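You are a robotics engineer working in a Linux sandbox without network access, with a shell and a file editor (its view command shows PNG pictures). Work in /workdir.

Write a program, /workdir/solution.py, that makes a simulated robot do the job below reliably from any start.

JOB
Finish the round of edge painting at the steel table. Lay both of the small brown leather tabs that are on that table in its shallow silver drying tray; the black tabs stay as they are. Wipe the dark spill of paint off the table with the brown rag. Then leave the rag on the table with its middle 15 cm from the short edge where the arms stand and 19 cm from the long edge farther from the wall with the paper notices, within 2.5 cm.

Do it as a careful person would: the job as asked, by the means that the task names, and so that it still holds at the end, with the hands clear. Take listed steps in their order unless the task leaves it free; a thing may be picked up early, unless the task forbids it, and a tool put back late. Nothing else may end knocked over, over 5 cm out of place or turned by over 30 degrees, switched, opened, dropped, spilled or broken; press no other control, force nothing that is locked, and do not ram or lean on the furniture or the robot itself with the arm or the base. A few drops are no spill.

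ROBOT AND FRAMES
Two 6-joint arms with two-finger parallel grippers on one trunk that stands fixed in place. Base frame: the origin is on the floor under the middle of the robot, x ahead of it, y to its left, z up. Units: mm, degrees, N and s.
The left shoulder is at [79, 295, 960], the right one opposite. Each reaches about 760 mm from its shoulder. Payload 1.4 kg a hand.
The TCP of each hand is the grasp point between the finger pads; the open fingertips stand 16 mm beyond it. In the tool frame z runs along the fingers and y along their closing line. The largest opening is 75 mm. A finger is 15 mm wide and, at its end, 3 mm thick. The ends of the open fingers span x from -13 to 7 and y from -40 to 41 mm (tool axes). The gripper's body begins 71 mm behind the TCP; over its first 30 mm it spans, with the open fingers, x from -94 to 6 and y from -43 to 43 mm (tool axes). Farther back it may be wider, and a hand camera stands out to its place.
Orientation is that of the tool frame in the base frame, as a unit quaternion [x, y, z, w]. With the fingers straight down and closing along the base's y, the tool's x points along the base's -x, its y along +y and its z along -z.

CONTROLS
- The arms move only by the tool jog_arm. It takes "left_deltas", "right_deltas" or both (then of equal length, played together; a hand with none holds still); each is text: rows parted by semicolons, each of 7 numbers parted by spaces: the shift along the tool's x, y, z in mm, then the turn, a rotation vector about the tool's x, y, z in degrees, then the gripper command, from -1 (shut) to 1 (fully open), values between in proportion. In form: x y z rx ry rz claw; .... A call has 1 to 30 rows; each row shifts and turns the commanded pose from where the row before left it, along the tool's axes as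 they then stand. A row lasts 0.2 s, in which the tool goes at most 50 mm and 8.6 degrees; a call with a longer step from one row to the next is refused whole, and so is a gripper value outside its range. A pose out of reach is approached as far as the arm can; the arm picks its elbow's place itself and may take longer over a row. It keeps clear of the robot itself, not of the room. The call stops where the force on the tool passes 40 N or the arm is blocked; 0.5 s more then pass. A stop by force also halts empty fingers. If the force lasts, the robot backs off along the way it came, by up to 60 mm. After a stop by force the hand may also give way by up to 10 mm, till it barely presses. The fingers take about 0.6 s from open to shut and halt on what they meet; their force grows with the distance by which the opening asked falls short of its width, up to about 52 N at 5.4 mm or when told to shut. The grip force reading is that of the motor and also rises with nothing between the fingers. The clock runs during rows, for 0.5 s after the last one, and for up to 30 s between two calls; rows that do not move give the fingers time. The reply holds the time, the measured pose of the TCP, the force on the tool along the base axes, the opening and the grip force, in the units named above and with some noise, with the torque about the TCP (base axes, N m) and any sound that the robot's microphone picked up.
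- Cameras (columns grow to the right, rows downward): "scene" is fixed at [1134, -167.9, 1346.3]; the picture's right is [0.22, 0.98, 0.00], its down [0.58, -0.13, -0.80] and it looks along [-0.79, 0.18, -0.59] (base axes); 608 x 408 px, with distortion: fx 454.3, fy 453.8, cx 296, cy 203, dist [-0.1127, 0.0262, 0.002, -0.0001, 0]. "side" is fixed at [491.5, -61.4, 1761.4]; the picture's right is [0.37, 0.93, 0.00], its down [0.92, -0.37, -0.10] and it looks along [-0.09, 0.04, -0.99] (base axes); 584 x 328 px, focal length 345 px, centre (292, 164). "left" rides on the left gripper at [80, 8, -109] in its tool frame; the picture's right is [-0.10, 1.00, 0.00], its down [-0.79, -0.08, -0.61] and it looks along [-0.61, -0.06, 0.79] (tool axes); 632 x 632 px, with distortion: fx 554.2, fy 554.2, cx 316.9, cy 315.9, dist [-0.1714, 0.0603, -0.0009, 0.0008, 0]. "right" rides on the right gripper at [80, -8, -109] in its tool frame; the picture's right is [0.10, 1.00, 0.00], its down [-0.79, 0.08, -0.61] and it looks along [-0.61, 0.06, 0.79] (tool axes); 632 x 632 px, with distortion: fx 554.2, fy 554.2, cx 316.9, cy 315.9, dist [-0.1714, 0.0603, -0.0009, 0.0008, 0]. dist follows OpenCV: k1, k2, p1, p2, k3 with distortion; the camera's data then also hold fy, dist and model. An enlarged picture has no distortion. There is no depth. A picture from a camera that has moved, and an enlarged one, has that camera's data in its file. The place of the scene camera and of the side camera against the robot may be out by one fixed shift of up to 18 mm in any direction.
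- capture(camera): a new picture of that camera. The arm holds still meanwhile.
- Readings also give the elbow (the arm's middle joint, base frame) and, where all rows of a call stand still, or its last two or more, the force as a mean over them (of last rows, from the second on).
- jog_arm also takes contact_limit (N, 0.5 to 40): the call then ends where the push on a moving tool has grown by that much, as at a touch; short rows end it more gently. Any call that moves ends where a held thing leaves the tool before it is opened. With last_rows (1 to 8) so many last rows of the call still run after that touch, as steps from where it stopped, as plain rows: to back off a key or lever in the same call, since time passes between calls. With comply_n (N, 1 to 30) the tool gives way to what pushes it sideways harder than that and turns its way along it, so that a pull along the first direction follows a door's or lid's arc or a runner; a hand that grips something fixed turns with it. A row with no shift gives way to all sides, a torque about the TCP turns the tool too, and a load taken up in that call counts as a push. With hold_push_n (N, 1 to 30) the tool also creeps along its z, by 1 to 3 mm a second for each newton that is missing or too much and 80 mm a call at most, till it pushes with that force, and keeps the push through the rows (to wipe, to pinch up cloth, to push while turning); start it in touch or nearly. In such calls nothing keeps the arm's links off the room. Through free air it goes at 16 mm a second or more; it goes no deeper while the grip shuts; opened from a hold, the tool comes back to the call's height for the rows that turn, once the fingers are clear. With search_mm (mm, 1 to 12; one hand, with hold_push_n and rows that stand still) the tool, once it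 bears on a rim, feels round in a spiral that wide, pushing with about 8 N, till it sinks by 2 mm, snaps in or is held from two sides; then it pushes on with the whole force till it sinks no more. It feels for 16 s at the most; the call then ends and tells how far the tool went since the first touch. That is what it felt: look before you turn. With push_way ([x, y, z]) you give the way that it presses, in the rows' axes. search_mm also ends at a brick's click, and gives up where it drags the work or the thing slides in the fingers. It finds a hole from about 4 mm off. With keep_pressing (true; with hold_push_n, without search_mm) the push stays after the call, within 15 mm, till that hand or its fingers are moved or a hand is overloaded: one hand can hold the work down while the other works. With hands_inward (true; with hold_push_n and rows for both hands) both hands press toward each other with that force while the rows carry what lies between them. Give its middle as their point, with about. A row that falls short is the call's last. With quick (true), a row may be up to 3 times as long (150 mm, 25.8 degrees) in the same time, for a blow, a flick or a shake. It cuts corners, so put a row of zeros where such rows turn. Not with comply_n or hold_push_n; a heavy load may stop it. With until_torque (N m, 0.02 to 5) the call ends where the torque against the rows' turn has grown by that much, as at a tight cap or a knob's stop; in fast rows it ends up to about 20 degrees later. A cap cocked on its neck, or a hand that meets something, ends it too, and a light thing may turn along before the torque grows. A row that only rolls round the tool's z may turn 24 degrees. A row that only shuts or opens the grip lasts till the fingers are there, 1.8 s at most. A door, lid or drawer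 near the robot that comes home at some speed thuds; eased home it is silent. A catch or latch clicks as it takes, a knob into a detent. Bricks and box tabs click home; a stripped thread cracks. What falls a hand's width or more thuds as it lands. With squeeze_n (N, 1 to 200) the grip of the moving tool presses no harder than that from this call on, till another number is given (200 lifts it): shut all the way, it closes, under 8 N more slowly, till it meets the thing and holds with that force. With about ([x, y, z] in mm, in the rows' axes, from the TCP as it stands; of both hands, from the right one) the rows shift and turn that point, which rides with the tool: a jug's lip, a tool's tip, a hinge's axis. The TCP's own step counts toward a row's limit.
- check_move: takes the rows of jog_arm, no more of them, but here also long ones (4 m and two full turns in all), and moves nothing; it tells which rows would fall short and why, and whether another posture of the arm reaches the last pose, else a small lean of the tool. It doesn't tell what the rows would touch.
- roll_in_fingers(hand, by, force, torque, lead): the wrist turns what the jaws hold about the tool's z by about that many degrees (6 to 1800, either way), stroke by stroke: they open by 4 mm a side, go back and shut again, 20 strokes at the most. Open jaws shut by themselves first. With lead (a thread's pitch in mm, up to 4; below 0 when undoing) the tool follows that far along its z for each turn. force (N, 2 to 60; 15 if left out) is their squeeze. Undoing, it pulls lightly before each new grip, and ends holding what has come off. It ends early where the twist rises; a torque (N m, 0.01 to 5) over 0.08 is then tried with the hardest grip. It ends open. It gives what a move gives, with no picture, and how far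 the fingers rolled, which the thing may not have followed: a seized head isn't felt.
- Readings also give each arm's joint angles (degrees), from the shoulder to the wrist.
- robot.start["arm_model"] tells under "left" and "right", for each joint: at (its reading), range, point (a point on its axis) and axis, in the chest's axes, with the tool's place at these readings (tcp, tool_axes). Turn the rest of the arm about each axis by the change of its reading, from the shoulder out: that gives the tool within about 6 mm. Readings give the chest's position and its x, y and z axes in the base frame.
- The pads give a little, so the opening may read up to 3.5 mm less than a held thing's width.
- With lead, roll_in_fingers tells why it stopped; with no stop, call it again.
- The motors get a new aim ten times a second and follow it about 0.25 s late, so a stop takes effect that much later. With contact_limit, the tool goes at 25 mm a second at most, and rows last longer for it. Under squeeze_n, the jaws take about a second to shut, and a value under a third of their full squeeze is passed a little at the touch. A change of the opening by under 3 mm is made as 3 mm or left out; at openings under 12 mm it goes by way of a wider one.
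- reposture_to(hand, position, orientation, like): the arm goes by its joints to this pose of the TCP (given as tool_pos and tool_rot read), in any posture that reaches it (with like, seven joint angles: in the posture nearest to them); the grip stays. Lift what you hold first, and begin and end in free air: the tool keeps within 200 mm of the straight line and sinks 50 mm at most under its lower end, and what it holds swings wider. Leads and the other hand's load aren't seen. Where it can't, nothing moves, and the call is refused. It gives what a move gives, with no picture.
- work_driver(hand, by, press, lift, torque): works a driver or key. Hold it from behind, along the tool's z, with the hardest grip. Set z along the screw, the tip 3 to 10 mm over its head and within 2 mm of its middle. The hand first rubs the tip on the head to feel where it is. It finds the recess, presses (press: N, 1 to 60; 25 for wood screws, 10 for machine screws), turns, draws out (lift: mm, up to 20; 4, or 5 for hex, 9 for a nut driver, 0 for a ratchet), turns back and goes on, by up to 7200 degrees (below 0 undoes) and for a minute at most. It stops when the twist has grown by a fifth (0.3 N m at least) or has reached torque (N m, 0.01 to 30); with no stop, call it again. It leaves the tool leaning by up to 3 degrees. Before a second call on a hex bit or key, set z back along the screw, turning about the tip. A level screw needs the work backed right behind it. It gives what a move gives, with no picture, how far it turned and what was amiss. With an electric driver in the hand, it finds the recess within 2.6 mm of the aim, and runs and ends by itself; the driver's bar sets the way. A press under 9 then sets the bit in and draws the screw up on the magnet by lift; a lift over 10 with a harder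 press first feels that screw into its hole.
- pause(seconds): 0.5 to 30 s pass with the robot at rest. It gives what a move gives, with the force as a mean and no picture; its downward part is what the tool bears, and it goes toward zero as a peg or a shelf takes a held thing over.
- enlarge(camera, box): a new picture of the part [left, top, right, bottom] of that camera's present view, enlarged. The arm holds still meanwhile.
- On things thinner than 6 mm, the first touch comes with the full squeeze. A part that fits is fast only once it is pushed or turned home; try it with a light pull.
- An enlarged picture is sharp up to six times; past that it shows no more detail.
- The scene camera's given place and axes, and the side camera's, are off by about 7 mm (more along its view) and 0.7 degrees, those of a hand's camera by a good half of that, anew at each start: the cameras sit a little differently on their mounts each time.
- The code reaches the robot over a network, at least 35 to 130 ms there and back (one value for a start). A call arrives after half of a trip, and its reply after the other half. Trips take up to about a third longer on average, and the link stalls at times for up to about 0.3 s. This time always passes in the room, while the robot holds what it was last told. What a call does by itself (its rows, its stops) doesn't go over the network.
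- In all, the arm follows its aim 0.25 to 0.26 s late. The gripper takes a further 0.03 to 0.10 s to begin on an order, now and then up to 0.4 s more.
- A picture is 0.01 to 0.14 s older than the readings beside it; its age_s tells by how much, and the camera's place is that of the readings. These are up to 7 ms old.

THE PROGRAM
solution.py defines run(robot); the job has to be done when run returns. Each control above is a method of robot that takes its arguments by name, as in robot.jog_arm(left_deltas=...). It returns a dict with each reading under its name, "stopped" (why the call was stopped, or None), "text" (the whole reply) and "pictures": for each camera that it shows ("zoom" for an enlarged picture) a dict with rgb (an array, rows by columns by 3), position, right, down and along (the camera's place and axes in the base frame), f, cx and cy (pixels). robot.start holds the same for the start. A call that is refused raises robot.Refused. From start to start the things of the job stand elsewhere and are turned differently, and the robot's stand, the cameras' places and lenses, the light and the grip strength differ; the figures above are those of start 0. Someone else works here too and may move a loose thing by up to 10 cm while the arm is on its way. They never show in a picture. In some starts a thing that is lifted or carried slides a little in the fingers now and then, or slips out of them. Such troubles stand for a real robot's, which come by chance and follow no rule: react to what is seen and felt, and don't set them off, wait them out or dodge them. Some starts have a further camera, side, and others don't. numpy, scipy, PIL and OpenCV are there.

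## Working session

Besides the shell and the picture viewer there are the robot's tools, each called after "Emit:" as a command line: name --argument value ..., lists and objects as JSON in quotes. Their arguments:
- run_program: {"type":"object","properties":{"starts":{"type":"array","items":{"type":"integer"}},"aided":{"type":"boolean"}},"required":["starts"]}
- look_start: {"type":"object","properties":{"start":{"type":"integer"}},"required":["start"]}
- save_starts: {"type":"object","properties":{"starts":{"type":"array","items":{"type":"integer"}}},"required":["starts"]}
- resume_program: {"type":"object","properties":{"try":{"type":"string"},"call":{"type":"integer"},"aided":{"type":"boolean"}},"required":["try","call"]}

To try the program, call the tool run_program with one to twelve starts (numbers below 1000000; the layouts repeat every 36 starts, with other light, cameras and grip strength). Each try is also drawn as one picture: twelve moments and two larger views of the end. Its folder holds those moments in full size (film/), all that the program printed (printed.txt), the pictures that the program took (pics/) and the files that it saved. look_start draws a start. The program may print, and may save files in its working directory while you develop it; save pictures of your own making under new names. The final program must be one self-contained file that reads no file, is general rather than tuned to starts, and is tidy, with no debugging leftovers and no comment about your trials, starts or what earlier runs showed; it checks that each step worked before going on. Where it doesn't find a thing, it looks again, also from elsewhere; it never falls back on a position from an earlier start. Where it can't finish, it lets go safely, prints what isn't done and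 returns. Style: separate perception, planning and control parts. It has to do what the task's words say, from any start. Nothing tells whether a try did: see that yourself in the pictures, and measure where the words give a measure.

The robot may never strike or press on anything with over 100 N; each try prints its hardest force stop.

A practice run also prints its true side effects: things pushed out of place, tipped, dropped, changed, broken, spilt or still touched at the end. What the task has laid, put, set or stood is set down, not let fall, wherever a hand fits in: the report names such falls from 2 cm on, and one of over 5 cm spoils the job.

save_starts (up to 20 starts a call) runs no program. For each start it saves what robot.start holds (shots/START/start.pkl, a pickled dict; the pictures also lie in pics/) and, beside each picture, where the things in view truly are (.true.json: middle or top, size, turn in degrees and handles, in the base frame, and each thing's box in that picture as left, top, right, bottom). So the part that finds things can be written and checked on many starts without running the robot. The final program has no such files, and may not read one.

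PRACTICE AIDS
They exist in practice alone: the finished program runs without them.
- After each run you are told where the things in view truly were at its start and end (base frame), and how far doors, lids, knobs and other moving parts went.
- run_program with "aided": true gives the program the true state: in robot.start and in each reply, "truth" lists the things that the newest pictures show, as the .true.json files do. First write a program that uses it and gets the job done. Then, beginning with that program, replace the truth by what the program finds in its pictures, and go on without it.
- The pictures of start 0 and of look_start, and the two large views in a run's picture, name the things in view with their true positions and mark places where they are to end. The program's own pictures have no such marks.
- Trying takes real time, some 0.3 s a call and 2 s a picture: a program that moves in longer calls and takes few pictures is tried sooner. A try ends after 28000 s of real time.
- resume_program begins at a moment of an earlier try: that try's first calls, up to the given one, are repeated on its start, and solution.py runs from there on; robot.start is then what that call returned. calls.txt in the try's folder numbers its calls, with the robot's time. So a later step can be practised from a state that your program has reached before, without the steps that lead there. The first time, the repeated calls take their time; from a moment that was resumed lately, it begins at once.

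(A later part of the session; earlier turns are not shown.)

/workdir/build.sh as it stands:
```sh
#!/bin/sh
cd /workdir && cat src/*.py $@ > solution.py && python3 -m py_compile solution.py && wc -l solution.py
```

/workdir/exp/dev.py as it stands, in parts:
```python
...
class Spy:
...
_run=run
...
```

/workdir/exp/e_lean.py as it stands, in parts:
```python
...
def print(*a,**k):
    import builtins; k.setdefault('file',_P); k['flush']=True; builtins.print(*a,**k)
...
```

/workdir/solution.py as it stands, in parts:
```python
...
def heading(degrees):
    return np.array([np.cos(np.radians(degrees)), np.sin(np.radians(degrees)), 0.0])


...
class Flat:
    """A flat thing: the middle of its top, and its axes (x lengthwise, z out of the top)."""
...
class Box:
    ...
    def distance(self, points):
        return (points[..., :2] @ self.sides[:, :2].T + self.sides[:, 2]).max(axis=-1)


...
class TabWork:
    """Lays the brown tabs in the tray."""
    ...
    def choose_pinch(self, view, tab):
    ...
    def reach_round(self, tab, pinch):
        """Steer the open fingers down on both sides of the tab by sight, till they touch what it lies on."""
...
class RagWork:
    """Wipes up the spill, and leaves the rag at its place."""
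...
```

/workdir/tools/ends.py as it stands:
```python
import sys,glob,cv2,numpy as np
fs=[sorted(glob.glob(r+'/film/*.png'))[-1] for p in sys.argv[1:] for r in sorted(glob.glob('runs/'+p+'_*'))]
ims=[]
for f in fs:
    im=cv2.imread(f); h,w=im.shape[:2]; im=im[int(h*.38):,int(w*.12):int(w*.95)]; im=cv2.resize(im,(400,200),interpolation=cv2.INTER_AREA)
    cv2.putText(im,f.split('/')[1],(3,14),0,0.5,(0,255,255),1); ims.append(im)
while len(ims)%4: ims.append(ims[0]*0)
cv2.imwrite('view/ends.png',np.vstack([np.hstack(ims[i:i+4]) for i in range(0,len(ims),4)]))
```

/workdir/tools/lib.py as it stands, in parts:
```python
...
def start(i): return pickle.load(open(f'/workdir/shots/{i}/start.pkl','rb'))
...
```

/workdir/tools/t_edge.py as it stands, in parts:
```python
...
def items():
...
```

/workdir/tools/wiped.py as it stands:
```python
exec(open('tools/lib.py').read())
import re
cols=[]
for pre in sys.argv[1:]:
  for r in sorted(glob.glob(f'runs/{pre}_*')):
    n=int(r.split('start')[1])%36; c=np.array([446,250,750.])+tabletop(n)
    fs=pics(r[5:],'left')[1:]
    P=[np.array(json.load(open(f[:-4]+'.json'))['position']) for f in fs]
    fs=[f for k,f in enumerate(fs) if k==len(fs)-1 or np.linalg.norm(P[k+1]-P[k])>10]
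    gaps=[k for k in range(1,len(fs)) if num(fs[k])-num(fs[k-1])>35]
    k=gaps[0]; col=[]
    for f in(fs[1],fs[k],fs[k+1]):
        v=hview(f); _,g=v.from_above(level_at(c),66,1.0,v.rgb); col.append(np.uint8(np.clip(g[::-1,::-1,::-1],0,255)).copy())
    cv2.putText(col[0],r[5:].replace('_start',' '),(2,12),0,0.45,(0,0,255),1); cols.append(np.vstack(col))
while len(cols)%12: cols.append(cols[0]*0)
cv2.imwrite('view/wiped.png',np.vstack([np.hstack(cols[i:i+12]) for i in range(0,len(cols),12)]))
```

View /workdir/view/wiped.png

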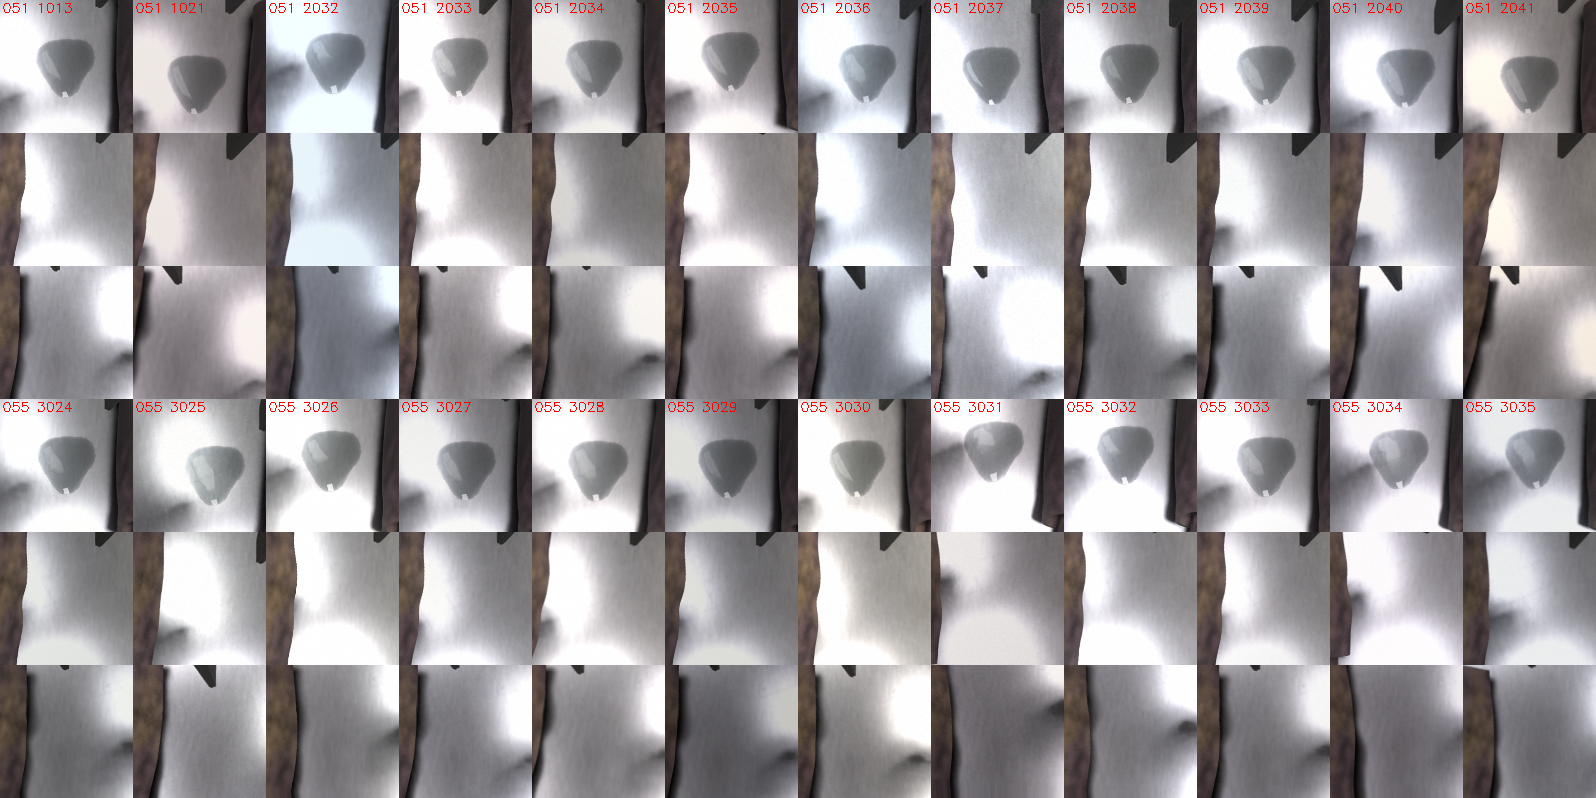

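Emit:
run_program --starts '[4044,4045,4046,4047,4048,4049,4050,4051,4052,4053,4054,4055]'

```text
start 4044: the program ran to its end; ended at 352 s after 393 calls; force stops 0; side effects: none; picture: runs/056_start4044/film.png
truly, at the start (base frame, mm): leather tab middle [442.0, -135.0, 751.0], turned -90.0 degrees; drying tray middle [650.0, -295.0, 758.0], turned 0.0 degrees; leather tab middle [466.0, -58.0, 751.0], turned 145.0 degrees; wiping rag middle [486.0, 93.0, 760.0], its own corners [[407.0, 137.0, 759.0], [412.0, 41.0, 762.0], [560.0, 20.0, 757.0], [552.0, 113.0, 760.0]], 39% lying open; steel table top [980.0, 30.0, 750.0], turned -90.0 degrees; pink paint box flap middle [414.0, -202.0, 807.0], turned to -0.0 degrees (shut 0.0, open 115.0); edge paint box middle [410.0, -244.0, 788.0], turned -95.0 degrees; pink box roller middle [408.0, -274.0, 794.0], turned to 0.0 degrees (shut 0.0, open 360.0); leather tab middle [390.0, -118.0, 751.0], turned -58.0 degrees; round bamboo stand middle [424.0, -249.0, 759.0], turned -90.0 degrees; leather tab middle [469.0, -146.0, 754.0], turned -45.0 degrees; leather tab middle [475.0, -168.0, 755.0], turned -63.0 degrees; leather tab middle [473.0, -132.0, 753.0], turned -13.0 degrees; leather tab middle [482.0, -126.0, 759.0], turned 2.0 degrees; leather tab middle [479.0, -128.0, 755.0], turned -7.0 degrees; leather tab middle [484.0, -156.0, 752.0], turned 20.0 degrees
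truly, at the end (base frame, mm): leather tab middle [662.0, -289.0, 753.0], turned 174.0 degrees; drying tray middle [651.0, -288.0, 758.0], turned 0.0 degrees; leather tab middle [600.0, -286.0, 753.0], turned 179.0 degrees; wiping rag middle [497.0, 221.0, 760.0], its own corners [[425.0, 271.0, 759.0], [422.0, 169.0, 758.0], [566.0, 147.0, 765.0], [565.0, 239.0, 759.0]], 40% lying open; steel table top [980.0, 30.0, 750.0], turned -90.0 degrees; pink box roller middle [408.0, -274.0, 794.0], turned to 0.0 degrees (shut 0.0, open 360.0); edge paint box middle [410.0, -244.0, 788.0], turned -95.0 degrees; pink paint box flap middle [414.0, -202.0, 807.0], turned to -0.0 degrees (shut 0.0, open 115.0); round bamboo stand middle [424.0, -249.0, 759.0], turned -90.0 degrees; leather tab middle [390.0, -118.0, 751.0], turned -58.0 degrees; leather tab middle [494.0, -187.0, 755.0], turned -35.0 degrees; leather tab middle [475.0, -168.0, 755.0], turned -63.0 degrees; leather tab middle [510.0, -194.0, 761.0], turned 11.0 degrees; leather tab middle [489.0, -173.0, 752.0], turned 10.0 degrees; leather tab middle [523.0, -196.0, 759.0], turned -12.0 degrees; leather tab middle [469.0, -146.0, 754.0], turned -45.0 degrees
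truly, parts that move: pink paint box flap turns from 0 (shut) to 115 (open) degrees: -0 at the start, -0 to -0 on the way, -0 at the end; pink box roller turns from 0 (shut) to 360 (open) degrees: 0 at the start, 0 to 0 on the way, 0 at the end
Done.

start 4045: the program ran to its end; ended at 338 s after 336 calls; force stops 0; side effects: none; picture: runs/056_start4045/film.png
truly, at the start (base frame, mm): leather tab middle [342.0, -135.0, 751.0], turned -90.0 degrees; drying tray middle [550.0, -295.0, 758.0], turned 0.0 degrees; leather tab middle [372.0, -65.0, 751.0], turned -90.0 degrees; wiping rag middle [386.0, 93.0, 760.0], its own corners [[307.0, 137.0, 759.0], [312.0, 41.0, 762.0], [460.0, 20.0, 757.0], [452.0, 113.0, 760.0]], 39% lying open; steel table top [880.0, 30.0, 750.0], turned -90.0 degrees; pink paint box flap middle [314.0, -202.0, 807.0], turned to -0.0 degrees (shut 0.0, open 115.0); leather tab middle [290.0, -118.0, 751.0], turned -58.0 degrees; edge paint box middle [310.0, -244.0, 788.0], turned -95.0 degrees; leather tab middle [382.0, -126.0, 759.0], turned 2.0 degrees; leather tab middle [369.0, -146.0, 754.0], turned -45.0 degrees; leather tab middle [379.0, -128.0, 755.0], turned -7.0 degrees; leather tab middle [376.0, -102.0, 754.0], turned 37.0 degrees; leather tab middle [373.0, -132.0, 753.0], turned -13.0 degrees; leather tab middle [391.0, -95.0, 758.0], turned 54.0 degrees; leather tab middle [393.0, -149.0, 759.0], turned -43.0 degrees; leather tab middle [377.0, -108.0, 751.0], turned 51.0 degrees
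truly, at the end (base frame, mm): leather tab middle [577.0, -304.0, 753.0], turned -89.0 degrees; drying tray middle [550.0, -303.0, 758.0], turned 1.0 degrees; leather tab middle [514.0, -307.0, 753.0], turned -178.0 degrees; wiping rag middle [401.0, 221.0, 760.0], its own corners [[327.0, 267.0, 759.0], [327.0, 167.0, 761.0], [473.0, 149.0, 762.0], [468.0, 241.0, 759.0]], 41% lying open; steel table top [880.0, 30.0, 750.0], turned -90.0 degrees; pink box roller middle [308.0, -274.0, 794.0], turned to 0.0 degrees (shut 0.0, open 360.0); edge paint box middle [310.0, -244.0, 788.0], turned -95.0 degrees; pink paint box flap middle [314.0, -202.0, 807.0], turned to -0.0 degrees (shut 0.0, open 115.0); round bamboo stand middle [324.0, -249.0, 759.0], turned -90.0 degrees; leather tab middle [410.0, -194.0, 761.0], turned 11.0 degrees; leather tab middle [394.0, -186.0, 755.0], turned -35.0 degrees; leather tab middle [420.0, -203.0, 753.0], turned 18.0 degrees; leather tab middle [434.0, -214.0, 753.0], turned -30.0 degrees; leather tab middle [423.0, -196.0, 759.0], turned -12.0 degrees; leather tab middle [375.0, -168.0, 755.0], turned -63.0 degrees; leather tab middle [389.0, -173.0, 752.0], turned 10.0 degrees
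truly, parts that move: pink paint box flap turns from 0 (shut) to 115 (open) degrees: -0 at the start, -0 to -0 on the way, -0 at the end; pink box roller turns from 0 (shut) to 360 (open) degrees: 0 at the start, 0 to 0 on the way, 0 at the end
Done.

start 4046: the program ran to its end; ended at 329 s after 352 calls; force stops 0; side effects: none; picture: runs/056_start4046/film.png
truly, at the start (base frame, mm): leather tab middle [342.0, -85.0, 751.0], turned -90.0 degrees; drying tray middle [550.0, -245.0, 758.0], turned 0.0 degrees; leather tab middle [366.0, -8.0, 751.0], turned -145.0 degrees; wiping rag middle [386.0, 143.0, 760.0], its own corners [[307.0, 187.0, 759.0], [312.0, 91.0, 762.0], [460.0, 70.0, 757.0], [452.0, 163.0, 760.0]], 39% lying open; steel table top [880.0, 80.0, 750.0], turned -90.0 degrees; pink paint box flap middle [314.0, -152.0, 807.0], turned to -0.0 degrees (shut 0.0, open 115.0); leather tab middle [290.0, -68.0, 751.0], turned -58.0 degrees; edge paint box middle [310.0, -194.0, 788.0], turned -95.0 degrees; leather tab middle [274.0, 7.0, 751.0], turned -88.0 degrees; leather tab middle [297.0, 14.0, 751.0], turned -66.0 degrees; leather tab middle [320.0, 3.0, 751.0], turned -68.0 degrees; pink box roller middle [308.0, -224.0, 794.0], turned to 0.0 degrees (shut 0.0, open 360.0); leather tab middle [369.0, -96.0, 754.0], turned -45.0 degrees; leather tab middle [382.0, -76.0, 759.0], turned 2.0 degrees; leather tab middle [376.0, -52.0, 754.0], turned 37.0 degrees; leather tab middle [379.0, -78.0, 755.0], turned -7.0 degrees
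truly, at the end (base frame, mm): leather tab middle [572.0, -248.0, 753.0], turned -84.0 degrees; drying tray middle [550.0, -250.0, 758.0], turned 1.0 degrees; leather tab middle [506.0, -253.0, 753.0], turned -174.0 degrees; wiping rag middle [399.0, 274.0, 760.0], its own corners [[324.0, 321.0, 759.0], [324.0, 222.0, 763.0], [469.0, 201.0, 763.0], [466.0, 293.0, 759.0]], 40% lying open; steel table top [880.0, 80.0, 750.0], turned -90.0 degrees; pink box roller middle [308.0, -224.0, 794.0], turned to 0.0 degrees (shut 0.0, open 360.0); edge paint box middle [310.0, -194.0, 788.0], turned -95.0 degrees; round bamboo stand middle [324.0, -199.0, 759.0], turned -90.0 degrees; pink paint box flap middle [314.0, -152.0, 807.0], turned to -0.0 degrees (shut 0.0, open 115.0); leather tab middle [410.0, -144.0, 761.0], turned 11.0 degrees; leather tab middle [434.0, -164.0, 753.0], turned -30.0 degrees; leather tab middle [420.0, -153.0, 753.0], turned 18.0 degrees; leather tab middle [394.0, -136.0, 755.0], turned -35.0 degrees; leather tab middle [423.0, -146.0, 759.0], turned -12.0 degrees; leather tab middle [375.0, -118.0, 755.0], turned -63.0 degrees; leather tab middle [436.0, -147.0, 751.0], turned -16.0 degrees
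truly, parts that move: pink paint box flap turns from 0 (shut) to 115 (open) degrees: -0 at the start, -0 to -0 on the way, -0 at the end; pink box roller turns from 0 (shut) to 360 (open) degrees: 0 at the start, 0 to 0 on the way, 0 at the end
Done.

start 4047: the program ran to its end; ended at 315 s after 340 calls; force stops 0; side effects: none; picture: runs/056_start4047/film.png
truly, at the start (base frame, mm): leather tab middle [324.0, -137.0, 751.0], turned 134.0 degrees; drying tray middle [550.0, -295.0, 758.0], turned 0.0 degrees; leather tab middle [372.0, -65.0, 751.0], turned -90.0 degrees; wiping rag middle [386.0, 93.0, 760.0], its own corners [[307.0, 137.0, 759.0], [312.0, 41.0, 762.0], [460.0, 20.0, 757.0], [452.0, 113.0, 760.0]], 39% lying open; steel table top [880.0, 30.0, 750.0], turned -90.0 degrees; pink paint box flap middle [314.0, -202.0, 807.0], turned to -0.0 degrees (shut 0.0, open 115.0); edge paint box middle [310.0, -244.0, 788.0], turned -95.0 degrees; pink box roller middle [308.0, -274.0, 794.0], turned to 0.0 degrees (shut 0.0, open 360.0); leather tab middle [375.0, -168.0, 755.0], turned -63.0 degrees; leather tab middle [393.0, -149.0, 759.0], turned -43.0 degrees; leather tab middle [369.0, -146.0, 754.0], turned -45.0 degrees; leather tab middle [410.0, -194.0, 761.0], turned 11.0 degrees; leather tab middle [382.0, -126.0, 759.0], turned 2.0 degrees; leather tab middle [391.0, -145.0, 756.0], turned 31.0 degrees; leather tab middle [394.0, -186.0, 755.0], turned -35.0 degrees; leather tab middle [389.0, -173.0, 752.0], turned 10.0 degrees
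truly, at the end (base frame, mm): leather tab middle [587.0, -295.0, 753.0], turned 89.0 degrees; drying tray middle [550.0, -303.0, 758.0], turned 0.0 degrees; leather tab middle [522.0, -304.0, 753.0], turned 176.0 degrees; wiping rag middle [399.0, 214.0, 760.0], its own corners [[326.0, 263.0, 759.0], [323.0, 162.0, 764.0], [467.0, 138.0, 764.0], [467.0, 230.0, 759.0]], 40% lying open; steel table top [880.0, 30.0, 750.0], turned -90.0 degrees; pink box roller middle [308.0, -274.0, 794.0], turned to 0.0 degrees (shut 0.0, open 360.0); edge paint box middle [310.0, -244.0, 788.0], turned -95.0 degrees; pink paint box flap middle [314.0, -202.0, 807.0], turned to -0.0 degrees (shut 0.0, open 115.0); round bamboo stand middle [324.0, -249.0, 759.0], turned -90.0 degrees; leather tab middle [410.0, -194.0, 761.0], turned 11.0 degrees; leather tab middle [394.0, -186.0, 755.0], turned -35.0 degrees; leather tab middle [420.0, -203.0, 753.0], turned 18.0 degrees; leather tab middle [434.0, -214.0, 753.0], turned -30.0 degrees; leather tab middle [423.0, -196.0, 759.0], turned -12.0 degrees; leather tab middle [375.0, -168.0, 755.0], turned -63.0 degrees; leather tab middle [389.0, -173.0, 752.0], turned 10.0 degrees
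truly, parts that move: pink paint box flap turns from 0 (shut) to 115 (open) degrees: -0 at the start, -0 to -0 on the way, -0 at the end; pink box roller turns from 0 (shut) to 360 (open) degrees: 0 at the start, 0 to 0 on the way, 0 at the end
Done.

start 4048: the program ran to its end; ended at 343 s after 363 calls; force stops 0; side effects: none; picture: runs/056_start4048/film.png
truly, at the start (base frame, mm): leather tab middle [392.0, -85.0, 751.0], turned -90.0 degrees; drying tray middle [600.0, -245.0, 758.0], turned 0.0 degrees; leather tab middle [410.0, -7.0, 751.0], turned 91.0 degrees; wiping rag middle [436.0, 143.0, 760.0], its own corners [[357.0, 187.0, 759.0], [362.0, 91.0, 762.0], [510.0, 70.0, 757.0], [502.0, 163.0, 760.0]], 39% lying open; steel table top [930.0, 80.0, 750.0], turned -90.0 degrees; pink paint box flap middle [364.0, -152.0, 807.0], turned to -0.0 degrees (shut 0.0, open 115.0); edge paint box middle [360.0, -194.0, 788.0], turned -95.0 degrees; leather tab middle [340.0, -68.0, 751.0], turned -58.0 degrees; pink box roller middle [358.0, -224.0, 794.0], turned to 0.0 degrees (shut 0.0, open 360.0); leather tab middle [419.0, -96.0, 754.0], turned -45.0 degrees; round bamboo stand middle [374.0, -199.0, 759.0], turned -90.0 degrees; leather tab middle [425.0, -118.0, 755.0], turned -63.0 degrees; leather tab middle [432.0, -76.0, 759.0], turned 2.0 degrees; leather tab middle [423.0, -82.0, 753.0], turned -13.0 degrees; leather tab middle [429.0, -78.0, 755.0], turned -7.0 degrees; leather tab middle [324.0, 7.0, 751.0], turned -88.0 degrees
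truly, at the end (base frame, mm): leather tab middle [631.0, -247.0, 753.0], turned -84.0 degrees; drying tray middle [600.0, -250.0, 758.0], turned 1.0 degrees; leather tab middle [558.0, -251.0, 753.0], turned 9.0 degrees; wiping rag middle [447.0, 278.0, 760.0], its own corners [[370.0, 324.0, 759.0], [377.0, 222.0, 760.0], [525.0, 210.0, 765.0], [513.0, 299.0, 759.0]], 40% lying open; steel table top [930.0, 80.0, 750.0], turned -90.0 degrees; pink box roller middle [358.0, -224.0, 794.0], turned to 0.0 degrees (shut 0.0, open 360.0); edge paint box middle [360.0, -194.0, 788.0], turned -95.0 degrees; round bamboo stand middle [374.0, -199.0, 759.0], turned -90.0 degrees; pink paint box flap middle [364.0, -152.0, 807.0], turned to -0.0 degrees (shut 0.0, open 115.0); leather tab middle [444.0, -137.0, 755.0], turned -35.0 degrees; leather tab middle [460.0, -144.0, 761.0], turned 11.0 degrees; leather tab middle [470.0, -153.0, 753.0], turned 18.0 degrees; leather tab middle [484.0, -164.0, 753.0], turned -30.0 degrees; leather tab middle [425.0, -118.0, 755.0], turned -63.0 degrees; leather tab middle [473.0, -146.0, 759.0], turned -12.0 degrees; leather tab middle [439.0, -123.0, 752.0], turned 10.0 degrees
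truly, parts that move: pink paint box flap turns from 0 (shut) to 115 (open) degrees: -0 at the start, -0 to -0 on the way, -0 at the end; pink box roller turns from 0 (shut) to 360 (open) degrees: 0 at the start, 0 to 0 on the way, 0 at the end
Done.

start 4049: the program ran to its end; ended at 316 s after 348 calls; force stops 0; side effects: none; picture: runs/056_start4049/film.png
truly, at the start (base frame, mm): leather tab middle [342.0, -35.0, 751.0], turned -90.0 degrees; drying tray middle [550.0, -195.0, 758.0], turned 0.0 degrees; leather tab middle [372.0, 35.0, 751.0], turned -90.0 degrees; wiping rag middle [386.0, 193.0, 760.0], its own corners [[307.0, 237.0, 759.0], [312.0, 141.0, 762.0], [460.0, 120.0, 757.0], [452.0, 213.0, 760.0]], 39% lying open; steel table top [880.0, 130.0, 750.0], turned -90.0 degrees; pink paint box flap middle [314.0, -102.0, 807.0], turned to -0.0 degrees (shut 0.0, open 115.0); edge paint box middle [310.0, -144.0, 788.0], turned -95.0 degrees; pink box roller middle [308.0, -174.0, 794.0], turned to 0.0 degrees (shut 0.0, open 360.0); leather tab middle [375.0, -68.0, 755.0], turned -63.0 degrees; leather tab middle [369.0, -46.0, 754.0], turned -45.0 degrees; leather tab middle [393.0, -48.0, 759.0], turned -43.0 degrees; round bamboo stand middle [324.0, -148.0, 759.0], turned -90.0 degrees; leather tab middle [382.0, -25.0, 759.0], turned 2.0 degrees; leather tab middle [384.0, -56.0, 752.0], turned 20.0 degrees; leather tab middle [379.0, -28.0, 755.0], turned -7.0 degrees; leather tab middle [373.0, -32.0, 753.0], turned -13.0 degrees
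truly, at the end (base frame, mm): leather tab middle [566.0, -191.0, 753.0], turned -172.0 degrees; drying tray middle [547.0, -188.0, 758.0], turned 0.0 degrees; leather tab middle [506.0, -184.0, 753.0], turned -165.0 degrees; wiping rag middle [400.0, 323.0, 760.0], its own corners [[325.0, 369.0, 759.0], [327.0, 269.0, 762.0], [472.0, 253.0, 766.0], [466.0, 344.0, 759.0]], 39% lying open; steel table top [880.0, 130.0, 750.0], turned -90.0 degrees; pink box roller middle [308.0, -174.0, 794.0], turned to 0.0 degrees (shut 0.0, open 360.0); edge paint box middle [310.0, -144.0, 788.0], turned -95.0 degrees; round bamboo stand middle [324.0, -148.0, 759.0], turned -90.0 degrees; pink paint box flap middle [314.0, -102.0, 807.0], turned to -0.0 degrees (shut 0.0, open 115.0); leather tab middle [449.0, 124.0, 751.0], turned -42.0 degrees; leather tab middle [296.0, 64.0, 751.0], turned -66.0 degrees; leather tab middle [434.0, -114.0, 753.0], turned -29.0 degrees; leather tab middle [410.0, -94.0, 761.0], turned 11.0 degrees; leather tab middle [274.0, 57.0, 751.0], turned -88.0 degrees; leather tab middle [394.0, -87.0, 755.0], turned -35.0 degrees; leather tab middle [423.0, -96.0, 759.0], turned -12.0 degrees
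truly, parts that move: pink paint box flap turns from 0 (shut) to 115 (open) degrees: -0 at the start, -0 to -0 on the way, -0 at the end; pink box roller turns from 0 (shut) to 360 (open) degrees: 0 at the start, 0 to 0 on the way, 0 at the end
Done.

start 4050: the program ran to its end; ended at 339 s after 356 calls; force stops 0; side effects: none; picture: runs/056_start4050/film.png
truly, at the start (base frame, mm): leather tab middle [323.0, -75.0, 751.0], turned -168.0 degrees; drying tray middle [550.0, -245.0, 758.0], turned 0.0 degrees; leather tab middle [372.0, -15.0, 751.0], turned -90.0 degrees; wiping rag middle [386.0, 143.0, 760.0], its own corners [[307.0, 187.0, 759.0], [312.0, 91.0, 762.0], [460.0, 70.0, 757.0], [452.0, 163.0, 760.0]], 39% lying open; steel table top [880.0, 80.0, 750.0], turned -90.0 degrees; pink paint box flap middle [314.0, -152.0, 807.0], turned to -0.0 degrees (shut 0.0, open 115.0); leather tab middle [290.0, -68.0, 751.0], turned -58.0 degrees; edge paint box middle [310.0, -194.0, 788.0], turned -95.0 degrees; leather tab middle [274.0, 7.0, 751.0], turned -88.0 degrees; leather tab middle [297.0, 14.0, 751.0], turned -66.0 degrees; pink box roller middle [308.0, -224.0, 794.0], turned to 0.0 degrees (shut 0.0, open 360.0); leather tab middle [320.0, 3.0, 751.0], turned -68.0 degrees; leather tab middle [369.0, -96.0, 754.0], turned -45.0 degrees; leather tab middle [382.0, -76.0, 759.0], turned 2.0 degrees; leather tab middle [379.0, -78.0, 755.0], turned -7.0 degrees; leather tab middle [373.0, -82.0, 753.0], turned -13.0 degrees
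truly, at the end (base frame, mm): leather tab middle [570.0, -246.0, 753.0], turned -172.0 degrees; drying tray middle [550.0, -249.0, 758.0], turned 0.0 degrees; leather tab middle [510.0, -247.0, 753.0], turned -175.0 degrees; wiping rag middle [396.0, 274.0, 760.0], its own corners [[321.0, 321.0, 759.0], [323.0, 222.0, 762.0], [467.0, 202.0, 762.0], [462.0, 294.0, 759.0]], 40% lying open; steel table top [880.0, 80.0, 750.0], turned -90.0 degrees; pink box roller middle [308.0, -224.0, 794.0], turned to 0.0 degrees (shut 0.0, open 360.0); edge paint box middle [310.0, -194.0, 788.0], turned -95.0 degrees; round bamboo stand middle [324.0, -199.0, 759.0], turned -90.0 degrees; pink paint box flap middle [314.0, -152.0, 807.0], turned to -0.0 degrees (shut 0.0, open 115.0); leather tab middle [410.0, -144.0, 761.0], turned 11.0 degrees; leather tab middle [434.0, -164.0, 753.0], turned -30.0 degrees; leather tab middle [420.0, -153.0, 753.0], turned 18.0 degrees; leather tab middle [394.0, -136.0, 755.0], turned -35.0 degrees; leather tab middle [423.0, -146.0, 759.0], turned -12.0 degrees; leather tab middle [375.0, -118.0, 755.0], turned -63.0 degrees; leather tab middle [436.0, -147.0, 751.0], turned -16.0 degrees
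truly, parts that move: pink paint box flap turns from 0 (shut) to 115 (open) degrees: -0 at the start, -0 to -0 on the way, -0 at the end; pink box roller turns from 0 (shut) to 360 (open) degrees: 0 at the start, 0 to 0 on the way, 0 at the end
Done.

start 4051: the program ran to its end; ended at 352 s after 389 calls; force stops 0; side effects: none; picture: runs/056_start4051/film.png
truly, at the start (base frame, mm): leather tab middle [442.0, -85.0, 751.0], turned -90.0 degrees; drying tray middle [650.0, -245.0, 758.0], turned 0.0 degrees; leather tab middle [472.0, -15.0, 751.0], turned -90.0 degrees; wiping rag middle [486.0, 143.0, 760.0], its own corners [[407.0, 187.0, 759.0], [412.0, 91.0, 762.0], [560.0, 70.0, 757.0], [552.0, 163.0, 760.0]], 39% lying open; pink paint box flap middle [414.0, -152.0, 807.0], turned to -0.0 degrees (shut 0.0, open 115.0); edge paint box middle [410.0, -194.0, 788.0], turned -95.0 degrees; pink box roller middle [408.0, -224.0, 794.0], turned to 0.0 degrees (shut 0.0, open 360.0); leather tab middle [390.0, -68.0, 751.0], turned -58.0 degrees; round bamboo stand middle [424.0, -199.0, 759.0], turned -90.0 degrees; leather tab middle [374.0, 7.0, 751.0], turned -88.0 degrees; leather tab middle [469.0, -96.0, 754.0], turned -45.0 degrees; leather tab middle [475.0, -118.0, 755.0], turned -63.0 degrees; leather tab middle [473.0, -82.0, 753.0], turned -13.0 degrees; leather tab middle [397.0, 14.0, 751.0], turned -66.0 degrees; leather tab middle [482.0, -76.0, 759.0], turned 2.0 degrees; leather tab middle [479.0, -78.0, 755.0], turned -7.0 degrees
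truly, at the end (base frame, mm): leather tab middle [616.0, -243.0, 753.0], turned -174.0 degrees; drying tray middle [649.0, -245.0, 758.0], turned 0.0 degrees; leather tab middle [689.0, -246.0, 753.0], turned -175.0 degrees; wiping rag middle [498.0, 275.0, 760.0], its own corners [[427.0, 325.0, 759.0], [422.0, 225.0, 762.0], [566.0, 200.0, 764.0], [566.0, 292.0, 759.0]], 40% lying open; steel table top [980.0, 80.0, 750.0], turned -90.0 degrees; pink box roller middle [408.0, -224.0, 794.0], turned to 0.0 degrees (shut 0.0, open 360.0); edge paint box middle [410.0, -194.0, 788.0], turned -95.0 degrees; round bamboo stand middle [424.0, -199.0, 759.0], turned -90.0 degrees; pink paint box flap middle [414.0, -152.0, 807.0], turned to -0.0 degrees (shut 0.0, open 115.0); leather tab middle [494.0, -137.0, 755.0], turned -35.0 degrees; leather tab middle [510.0, -144.0, 761.0], turned 11.0 degrees; leather tab middle [475.0, -118.0, 755.0], turned -63.0 degrees; leather tab middle [390.0, -68.0, 751.0], turned -58.0 degrees; leather tab middle [489.0, -123.0, 752.0], turned 10.0 degrees; leather tab middle [534.0, -164.0, 753.0], turned -29.0 degrees; leather tab middle [523.0, -146.0, 759.0], turned -12.0 degrees
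truly, parts that move: pink paint box flap turns from 0 (shut) to 115 (open) degrees: -0 at the start, -0 to -0 on the way, -0 at the end; pink box roller turns from 0 (shut) to 360 (open) degrees: 0 at the start, 0 to 0 on the way, 0 at the end
Done.

start 4052: the program ran to its end; ended at 358 s after 378 calls; force stops 0; side effects: none; picture: runs/056_start4052/film.png
truly, at the start (base frame, mm): leather tab middle [442.0, -135.0, 751.0], turned -90.0 degrees; drying tray middle [650.0, -295.0, 758.0], turned 0.0 degrees; leather tab middle [472.0, -65.0, 751.0], turned -90.0 degrees; wiping rag middle [486.0, 93.0, 760.0], its own corners [[407.0, 137.0, 759.0], [412.0, 41.0, 762.0], [560.0, 20.0, 757.0], [552.0, 113.0, 760.0]], 39% lying open; steel table top [980.0, 30.0, 750.0], turned -90.0 degrees; pink paint box flap middle [414.0, -202.0, 807.0], turned to -0.0 degrees (shut 0.0, open 115.0); leather tab middle [390.0, -118.0, 751.0], turned -58.0 degrees; leather tab middle [374.0, -43.0, 751.0], turned -88.0 degrees; leather tab middle [396.0, -36.0, 751.0], turned -66.0 degrees; edge paint box middle [410.0, -244.0, 788.0], turned -95.0 degrees; leather tab middle [420.0, -47.0, 751.0], turned -68.0 degrees; pink box roller middle [408.0, -274.0, 794.0], turned to 0.0 degrees (shut 0.0, open 360.0); leather tab middle [469.0, -146.0, 754.0], turned -45.0 degrees; leather tab middle [473.0, -132.0, 753.0], turned -13.0 degrees; leather tab middle [476.0, -102.0, 754.0], turned 37.0 degrees; leather tab middle [482.0, -126.0, 759.0], turned 2.0 degrees
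truly, at the end (base frame, mm): leather tab middle [695.0, -302.0, 753.0], turned -90.0 degrees; drying tray middle [645.0, -302.0, 758.0], turned 0.0 degrees; leather tab middle [611.0, -303.0, 753.0], turned -176.0 degrees; wiping rag middle [500.0, 228.0, 760.0], its own corners [[425.0, 273.0, 759.0], [430.0, 171.0, 759.0], [576.0, 159.0, 763.0], [566.0, 251.0, 759.0]], 40% lying open; steel table top [980.0, 30.0, 750.0], turned -90.0 degrees; pink box roller middle [408.0, -274.0, 794.0], turned to 0.0 degrees (shut 0.0, open 360.0); edge paint box middle [410.0, -244.0, 788.0], turned -95.0 degrees; pink paint box flap middle [414.0, -202.0, 807.0], turned to -0.0 degrees (shut 0.0, open 115.0); round bamboo stand middle [424.0, -249.0, 759.0], turned -90.0 degrees; leather tab middle [390.0, -118.0, 751.0], turned -58.0 degrees; leather tab middle [494.0, -187.0, 755.0], turned -35.0 degrees; leather tab middle [475.0, -168.0, 755.0], turned -63.0 degrees; leather tab middle [510.0, -194.0, 761.0], turned 11.0 degrees; leather tab middle [489.0, -173.0, 752.0], turned 10.0 degrees; leather tab middle [523.0, -196.0, 759.0], turned -12.0 degrees; leather tab middle [469.0, -146.0, 754.0], turned -45.0 degrees
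truly, parts that move: pink paint box flap turns from 0 (shut) to 115 (open) degrees: -0 at the start, -0 to -0 on the way, -0 at the end; pink box roller turns from 0 (shut) to 360 (open) degrees: 0 at the start, 0 to 0 on the way, 0 at the end
Done.

start 4053: the program ran to its end; ended at 335 s after 385 calls; force stops 0; side effects: none; picture: runs/056_start4053/film.png
truly, at the start (base frame, mm): leather tab middle [392.0, -135.0, 751.0], turned -90.0 degrees; drying tray middle [600.0, -295.0, 758.0], turned 0.0 degrees; leather tab middle [422.0, -65.0, 751.0], turned -90.0 degrees; wiping rag middle [436.0, 93.0, 760.0], its own corners [[357.0, 137.0, 759.0], [362.0, 41.0, 762.0], [510.0, 20.0, 757.0], [502.0, 113.0, 760.0]], 39% lying open; steel table top [930.0, 30.0, 750.0], turned -90.0 degrees; pink paint box flap middle [364.0, -202.0, 807.0], turned to -0.0 degrees (shut 0.0, open 115.0); leather tab middle [340.0, -118.0, 751.0], turned -58.0 degrees; leather tab middle [324.0, -43.0, 751.0], turned -88.0 degrees; leather tab middle [346.0, -36.0, 751.0], turned -66.0 degrees; leather tab middle [370.0, -47.0, 751.0], turned -68.0 degrees; edge paint box middle [360.0, -244.0, 788.0], turned -95.0 degrees; leather tab middle [432.0, -126.0, 759.0], turned 2.0 degrees; leather tab middle [426.0, -102.0, 754.0], turned 37.0 degrees; leather tab middle [419.0, -146.0, 754.0], turned -45.0 degrees; leather tab middle [429.0, -128.0, 755.0], turned -7.0 degrees; leather tab middle [423.0, -132.0, 753.0], turned -13.0 degrees
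truly, at the end (base frame, mm): leather tab middle [634.0, -293.0, 753.0], turned -178.0 degrees; drying tray middle [600.0, -291.0, 758.0], turned 0.0 degrees; leather tab middle [560.0, -291.0, 753.0], turned 179.0 degrees; wiping rag middle [454.0, 223.0, 759.0], its own corners [[380.0, 272.0, 759.0], [379.0, 172.0, 762.0], [525.0, 149.0, 762.0], [521.0, 242.0, 759.0]], 41% lying open; steel table top [930.0, 30.0, 750.0], turned -90.0 degrees; pink box roller middle [358.0, -274.0, 794.0], turned to 0.0 degrees (shut 0.0, open 360.0); edge paint box middle [360.0, -244.0, 788.0], turned -95.0 degrees; pink paint box flap middle [364.0, -202.0, 807.0], turned to -0.0 degrees (shut 0.0, open 115.0); round bamboo stand middle [374.0, -249.0, 759.0], turned -90.0 degrees; leather tab middle [444.0, -187.0, 755.0], turned -35.0 degrees; leather tab middle [460.0, -194.0, 761.0], turned 11.0 degrees; leather tab middle [425.0, -168.0, 755.0], turned -63.0 degrees; leather tab middle [439.0, -173.0, 752.0], turned 10.0 degrees; leather tab middle [484.0, -214.0, 753.0], turned -30.0 degrees; leather tab middle [473.0, -196.0, 759.0], turned -12.0 degrees; leather tab middle [340.0, -118.0, 751.0], turned -58.0 degrees
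truly, parts that move: pink paint box flap turns from 0 (shut) to 115 (open) degrees: -0 at the start, -0 to -0 on the way, -0 at the end; pink box roller turns from 0 (shut) to 360 (open) degrees: 0 at the start, 0 to 0 on the way, 0 at the end
Done.

start 4054: the program ran to its end; ended at 304 s after 348 calls; force stops 0; side effects: none; picture: runs/056_start4054/film.png
truly, at the start (base frame, mm): leather tab middle [392.0, -85.0, 751.0], turned -90.0 degrees; drying tray middle [600.0, -245.0, 758.0], turned 0.0 degrees; leather tab middle [422.0, -15.0, 751.0], turned -90.0 degrees; wiping rag middle [436.0, 143.0, 760.0], its own corners [[357.0, 187.0, 759.0], [362.0, 91.0, 762.0], [510.0, 70.0, 757.0], [502.0, 163.0, 760.0]], 39% lying open; steel table top [930.0, 80.0, 750.0], turned -90.0 degrees; pink paint box flap middle [364.0, -152.0, 807.0], turned to -0.0 degrees (shut 0.0, open 115.0); edge paint box middle [360.0, -194.0, 788.0], turned -95.0 degrees; pink box roller middle [358.0, -224.0, 794.0], turned to 0.0 degrees (shut 0.0, open 360.0); round bamboo stand middle [374.0, -199.0, 759.0], turned -90.0 degrees; leather tab middle [425.0, -118.0, 755.0], turned -63.0 degrees; leather tab middle [419.0, -96.0, 754.0], turned -45.0 degrees; leather tab middle [444.0, -136.0, 755.0], turned -35.0 degrees; leather tab middle [443.0, -99.0, 759.0], turned -43.0 degrees; leather tab middle [460.0, -144.0, 761.0], turned 11.0 degrees; leather tab middle [439.0, -123.0, 752.0], turned 10.0 degrees; leather tab middle [434.0, -106.0, 752.0], turned 20.0 degrees
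truly, at the end (base frame, mm): leather tab middle [639.0, -254.0, 753.0], turned -85.0 degrees; drying tray middle [600.0, -249.0, 758.0], turned 0.0 degrees; leather tab middle [563.0, -256.0, 753.0], turned -171.0 degrees; wiping rag middle [445.0, 274.0, 760.0], its own corners [[372.0, 325.0, 759.0], [369.0, 223.0, 759.0], [514.0, 200.0, 765.0], [512.0, 292.0, 759.0]], 40% lying open; steel table top [930.0, 80.0, 750.0], turned -90.0 degrees; pink box roller middle [358.0, -224.0, 794.0], turned to 0.0 degrees (shut 0.0, open 360.0); edge paint box middle [360.0, -194.0, 788.0], turned -95.0 degrees; round bamboo stand middle [374.0, -199.0, 759.0], turned -90.0 degrees; pink paint box flap middle [364.0, -152.0, 807.0], turned to -0.0 degrees (shut 0.0, open 115.0); leather tab middle [444.0, -137.0, 755.0], turned -35.0 degrees; leather tab middle [460.0, -144.0, 761.0], turned 11.0 degrees; leather tab middle [470.0, -153.0, 753.0], turned 18.0 degrees; leather tab middle [484.0, -164.0, 753.0], turned -30.0 degrees; leather tab middle [425.0, -118.0, 755.0], turned -63.0 degrees; leather tab middle [473.0, -146.0, 759.0], turned -12.0 degrees; leather tab middle [439.0, -123.0, 752.0], turned 10.0 degrees
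truly, parts that move: pink paint box flap turns from 0 (shut) to 115 (open) degrees: -0 at the start, -0 to -0 on the way, -0 at the end; pink box roller turns from 0 (shut) to 360 (open) degrees: 0 at the start, 0 to 0 on the way, 0 at the end
Done.

start 4055: the program ran to its end; ended at 314 s after 389 calls; force stops 0; side effects: none; picture: runs/056_start4055/film.png
truly, at the start (base frame, mm): leather tab middle [442.0, -85.0, 751.0], turned -90.0 degrees; drying tray middle [650.0, -245.0, 758.0], turned 0.0 degrees; leather tab middle [472.0, -15.0, 751.0], turned -90.0 degrees; wiping rag middle [486.0, 143.0, 760.0], its own corners [[407.0, 187.0, 759.0], [412.0, 91.0, 762.0], [560.0, 70.0, 757.0], [552.0, 163.0, 760.0]], 39% lying open; steel table top [980.0, 80.0, 750.0], turned -90.0 degrees; pink paint box flap middle [414.0, -152.0, 807.0], turned to -0.0 degrees (shut 0.0, open 115.0); edge paint box middle [410.0, -194.0, 788.0], turned -95.0 degrees; pink box roller middle [408.0, -224.0, 794.0], turned to 0.0 degrees (shut 0.0, open 360.0); round bamboo stand middle [424.0, -199.0, 759.0], turned -90.0 degrees; leather tab middle [390.0, -68.0, 751.0], turned -58.0 degrees; leather tab middle [475.0, -118.0, 755.0], turned -63.0 degrees; leather tab middle [469.0, -96.0, 754.0], turned -45.0 degrees; leather tab middle [473.0, -82.0, 753.0], turned -13.0 degrees; leather tab middle [484.0, -106.0, 752.0], turned 20.0 degrees; leather tab middle [489.0, -123.0, 752.0], turned 10.0 degrees; leather tab middle [482.0, -76.0, 759.0], turned 2.0 degrees
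truly, at the end (base frame, mm): leather tab middle [678.0, -239.0, 753.0], turned -176.0 degrees; drying tray middle [650.0, -245.0, 758.0], turned 0.0 degrees; leather tab middle [607.0, -241.0, 753.0], turned -175.0 degrees; wiping rag middle [495.0, 276.0, 760.0], its own corners [[423.0, 324.0, 759.0], [419.0, 225.0, 761.0], [565.0, 203.0, 765.0], [563.0, 294.0, 759.0]], 40% lying open; steel table top [980.0, 80.0, 750.0], turned -90.0 degrees; pink box roller middle [408.0, -224.0, 794.0], turned to 0.0 degrees (shut 0.0, open 360.0); edge paint box middle [410.0, -194.0, 788.0], turned -95.0 degrees; round bamboo stand middle [424.0, -199.0, 759.0], turned -90.0 degrees; pink paint box flap middle [414.0, -152.0, 807.0], turned to -0.0 degrees (shut 0.0, open 115.0); leather tab middle [494.0, -137.0, 755.0], turned -35.0 degrees; leather tab middle [510.0, -144.0, 761.0], turned 11.0 degrees; leather tab middle [475.0, -118.0, 755.0], turned -63.0 degrees; leather tab middle [390.0, -68.0, 751.0], turned -58.0 degrees; leather tab middle [489.0, -123.0, 752.0], turned 10.0 degrees; leather tab middle [534.0, -164.0, 753.0], turned -30.0 degrees; leather tab middle [523.0, -146.0, 759.0], turned -12.0 degrees
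truly, parts that move: pink paint box flap turns from 0 (shut) to 115 (open) degrees: -0 at the start, -0 to -0 on the way, -0 at the end; pink box roller turns from 0 (shut) to 360 (open) degrees: 0 at the start, 0 to 0 on the way, 0 at the end
Done.
```

```bash
cd /workdir; python3 tools/wiped.py 056; python3 tools/ends.py 056; md5sum solution.py
```

```text
817aceb45ddd76435b1aab3578d8546c  solution.py
```

View /workdir/view/wiped.png

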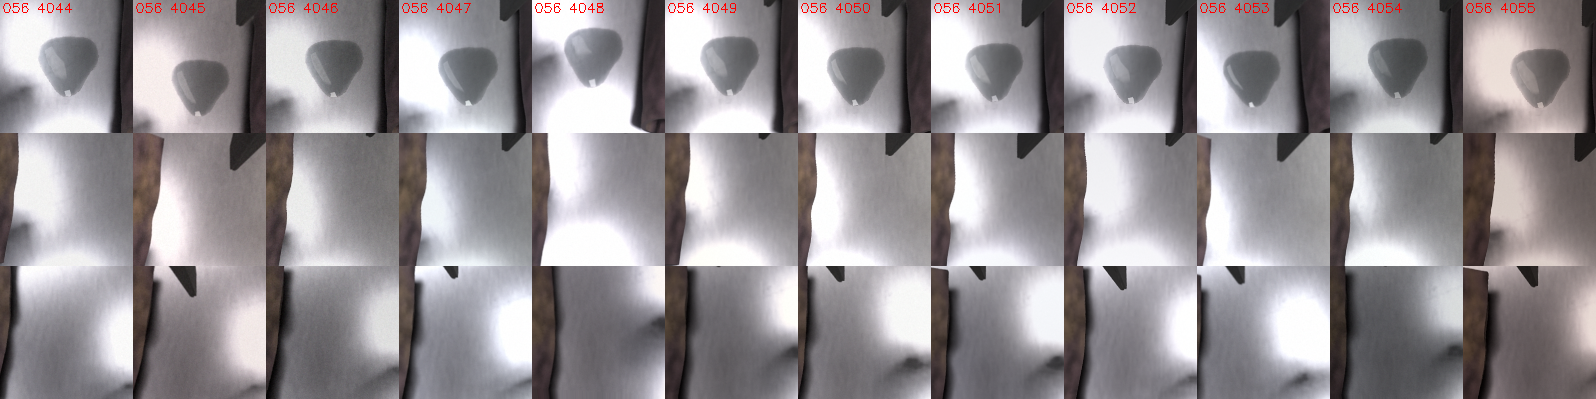

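View /workdir/runs/056_start4049/film.png

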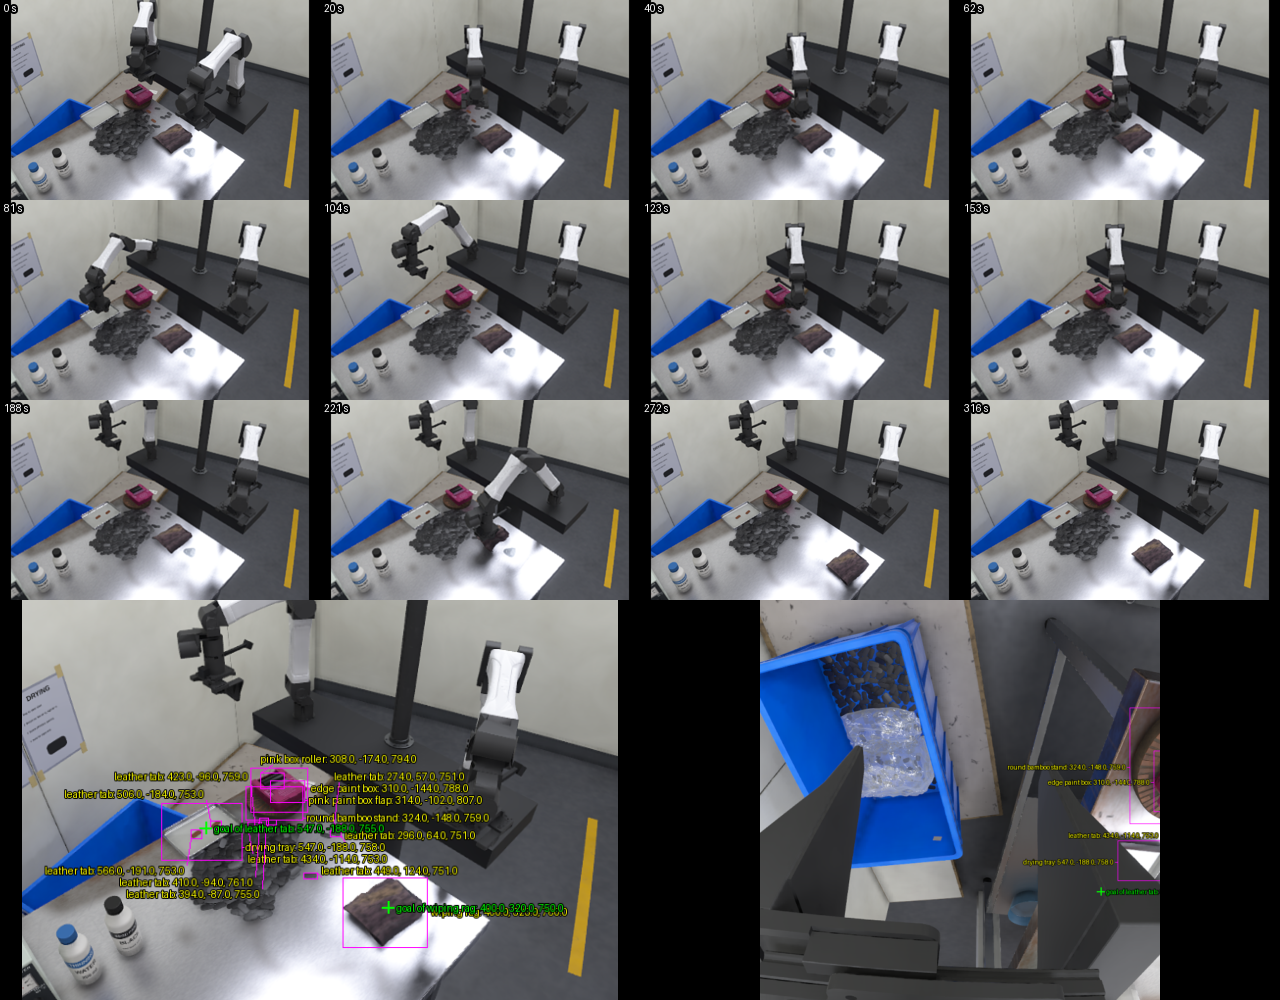

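```bash
cd /workdir; cp solution.py /workdir/exp/final_056.py; n=0; m=0; for r in runs/*_start*; do n=$((n+1)); ls $r/pics/*_side.png >/dev/null 2>&1 || { m=$((m+1)); echo -n "$r "; }; done; echo; echo $n runs, $m without side pictures; ls exp
cat > exp/e_noside_mover.py <<'EOF'


# ---- development: no side camera; beliefs shifted once each, as if the thing had been moved since it was seen
_rng=np.random.default_rng()
def _nudge(lo,hi):
    return _rng.uniform(40,100)*heading(_rng.uniform(lo,hi))
_once=set()
_pick=TabWork.pick_up
def _pick2(self,view,tab):
    if 'tab' not in _once:
        _once.add('tab'); d=_nudge(20,120); print('fake tab shift',d)
        pinch=self.choose_pinch(view,tab); self.pinches_tried.clear()
        self.likely_place=tab.middle+d
        self.reach_round(Flat(tab.middle+d,tab.axes),pinch)
        print('!! reach_round went through')
    return _pick(self,view,tab)
TabWork.pick_up=_pick2
_lay=TabWork.lay_in_tray
def _lay2(self,laid):
    k='tray%d'%len(laid)
    if k not in _once:
        _once.add(k); d=_nudge(30,200)
        while self.box is not None and self.box.distance(self.tray.middle+d)<100: d=_nudge(30,200)
        print('fake tray shift',d)
        self.tray=Flat(self.tray.middle+d,self.tray.axes)
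    return _lay(self,laid)
TabWork.lay_in_tray=_lay2
_take=RagWork.take_rag
def _take2(self):
    if 'rag' not in _once:
        _once.add('rag'); d=_nudge(0,360); print('fake rag shift',d); self.rag_middle=self.rag_middle+d
    return _take(self)
RagWork.take_rag=_take2
def run(robot):
    s=Spy(robot); s.start={**robot.start,'pictures':{k:v for k,v in robot.start['pictures'].items() if k!='side'}}
    _run(s); print('t',_ST['t'],'calls',_ST['n'])
EOF
./build.sh exp/dev.py exp/e_noside_mover.py
```

```text
runs/018_start7 runs/019_start7 runs/020_start7 runs/038_start397 runs/039_start397 runs/040_start397 runs/041_start397 runs/042_start397 runs/043_start397 runs/044_start397 runs/045_start397 runs/046_start31 runs/047_start19 runs/048_start21 runs/050_start1013 runs/052_start1021 
176 runs, 16 without side pictures
base.py
dev.py
e1.py
e2.py
e3.py
e4.py
e5.py
e6.py
e7.py
e8.py
e_drop.py
e_grip.py
e_grip2.py
e_grip3.py
e_grip4.py
e_grip5.py
e_lean.py
e_pop.py
e_res.py
e_tabs_only.py
e_thin.py
final_056.py
final_candidate_1.py
last_full.py
spy.py
src_ctx3
1403 solution.py
```

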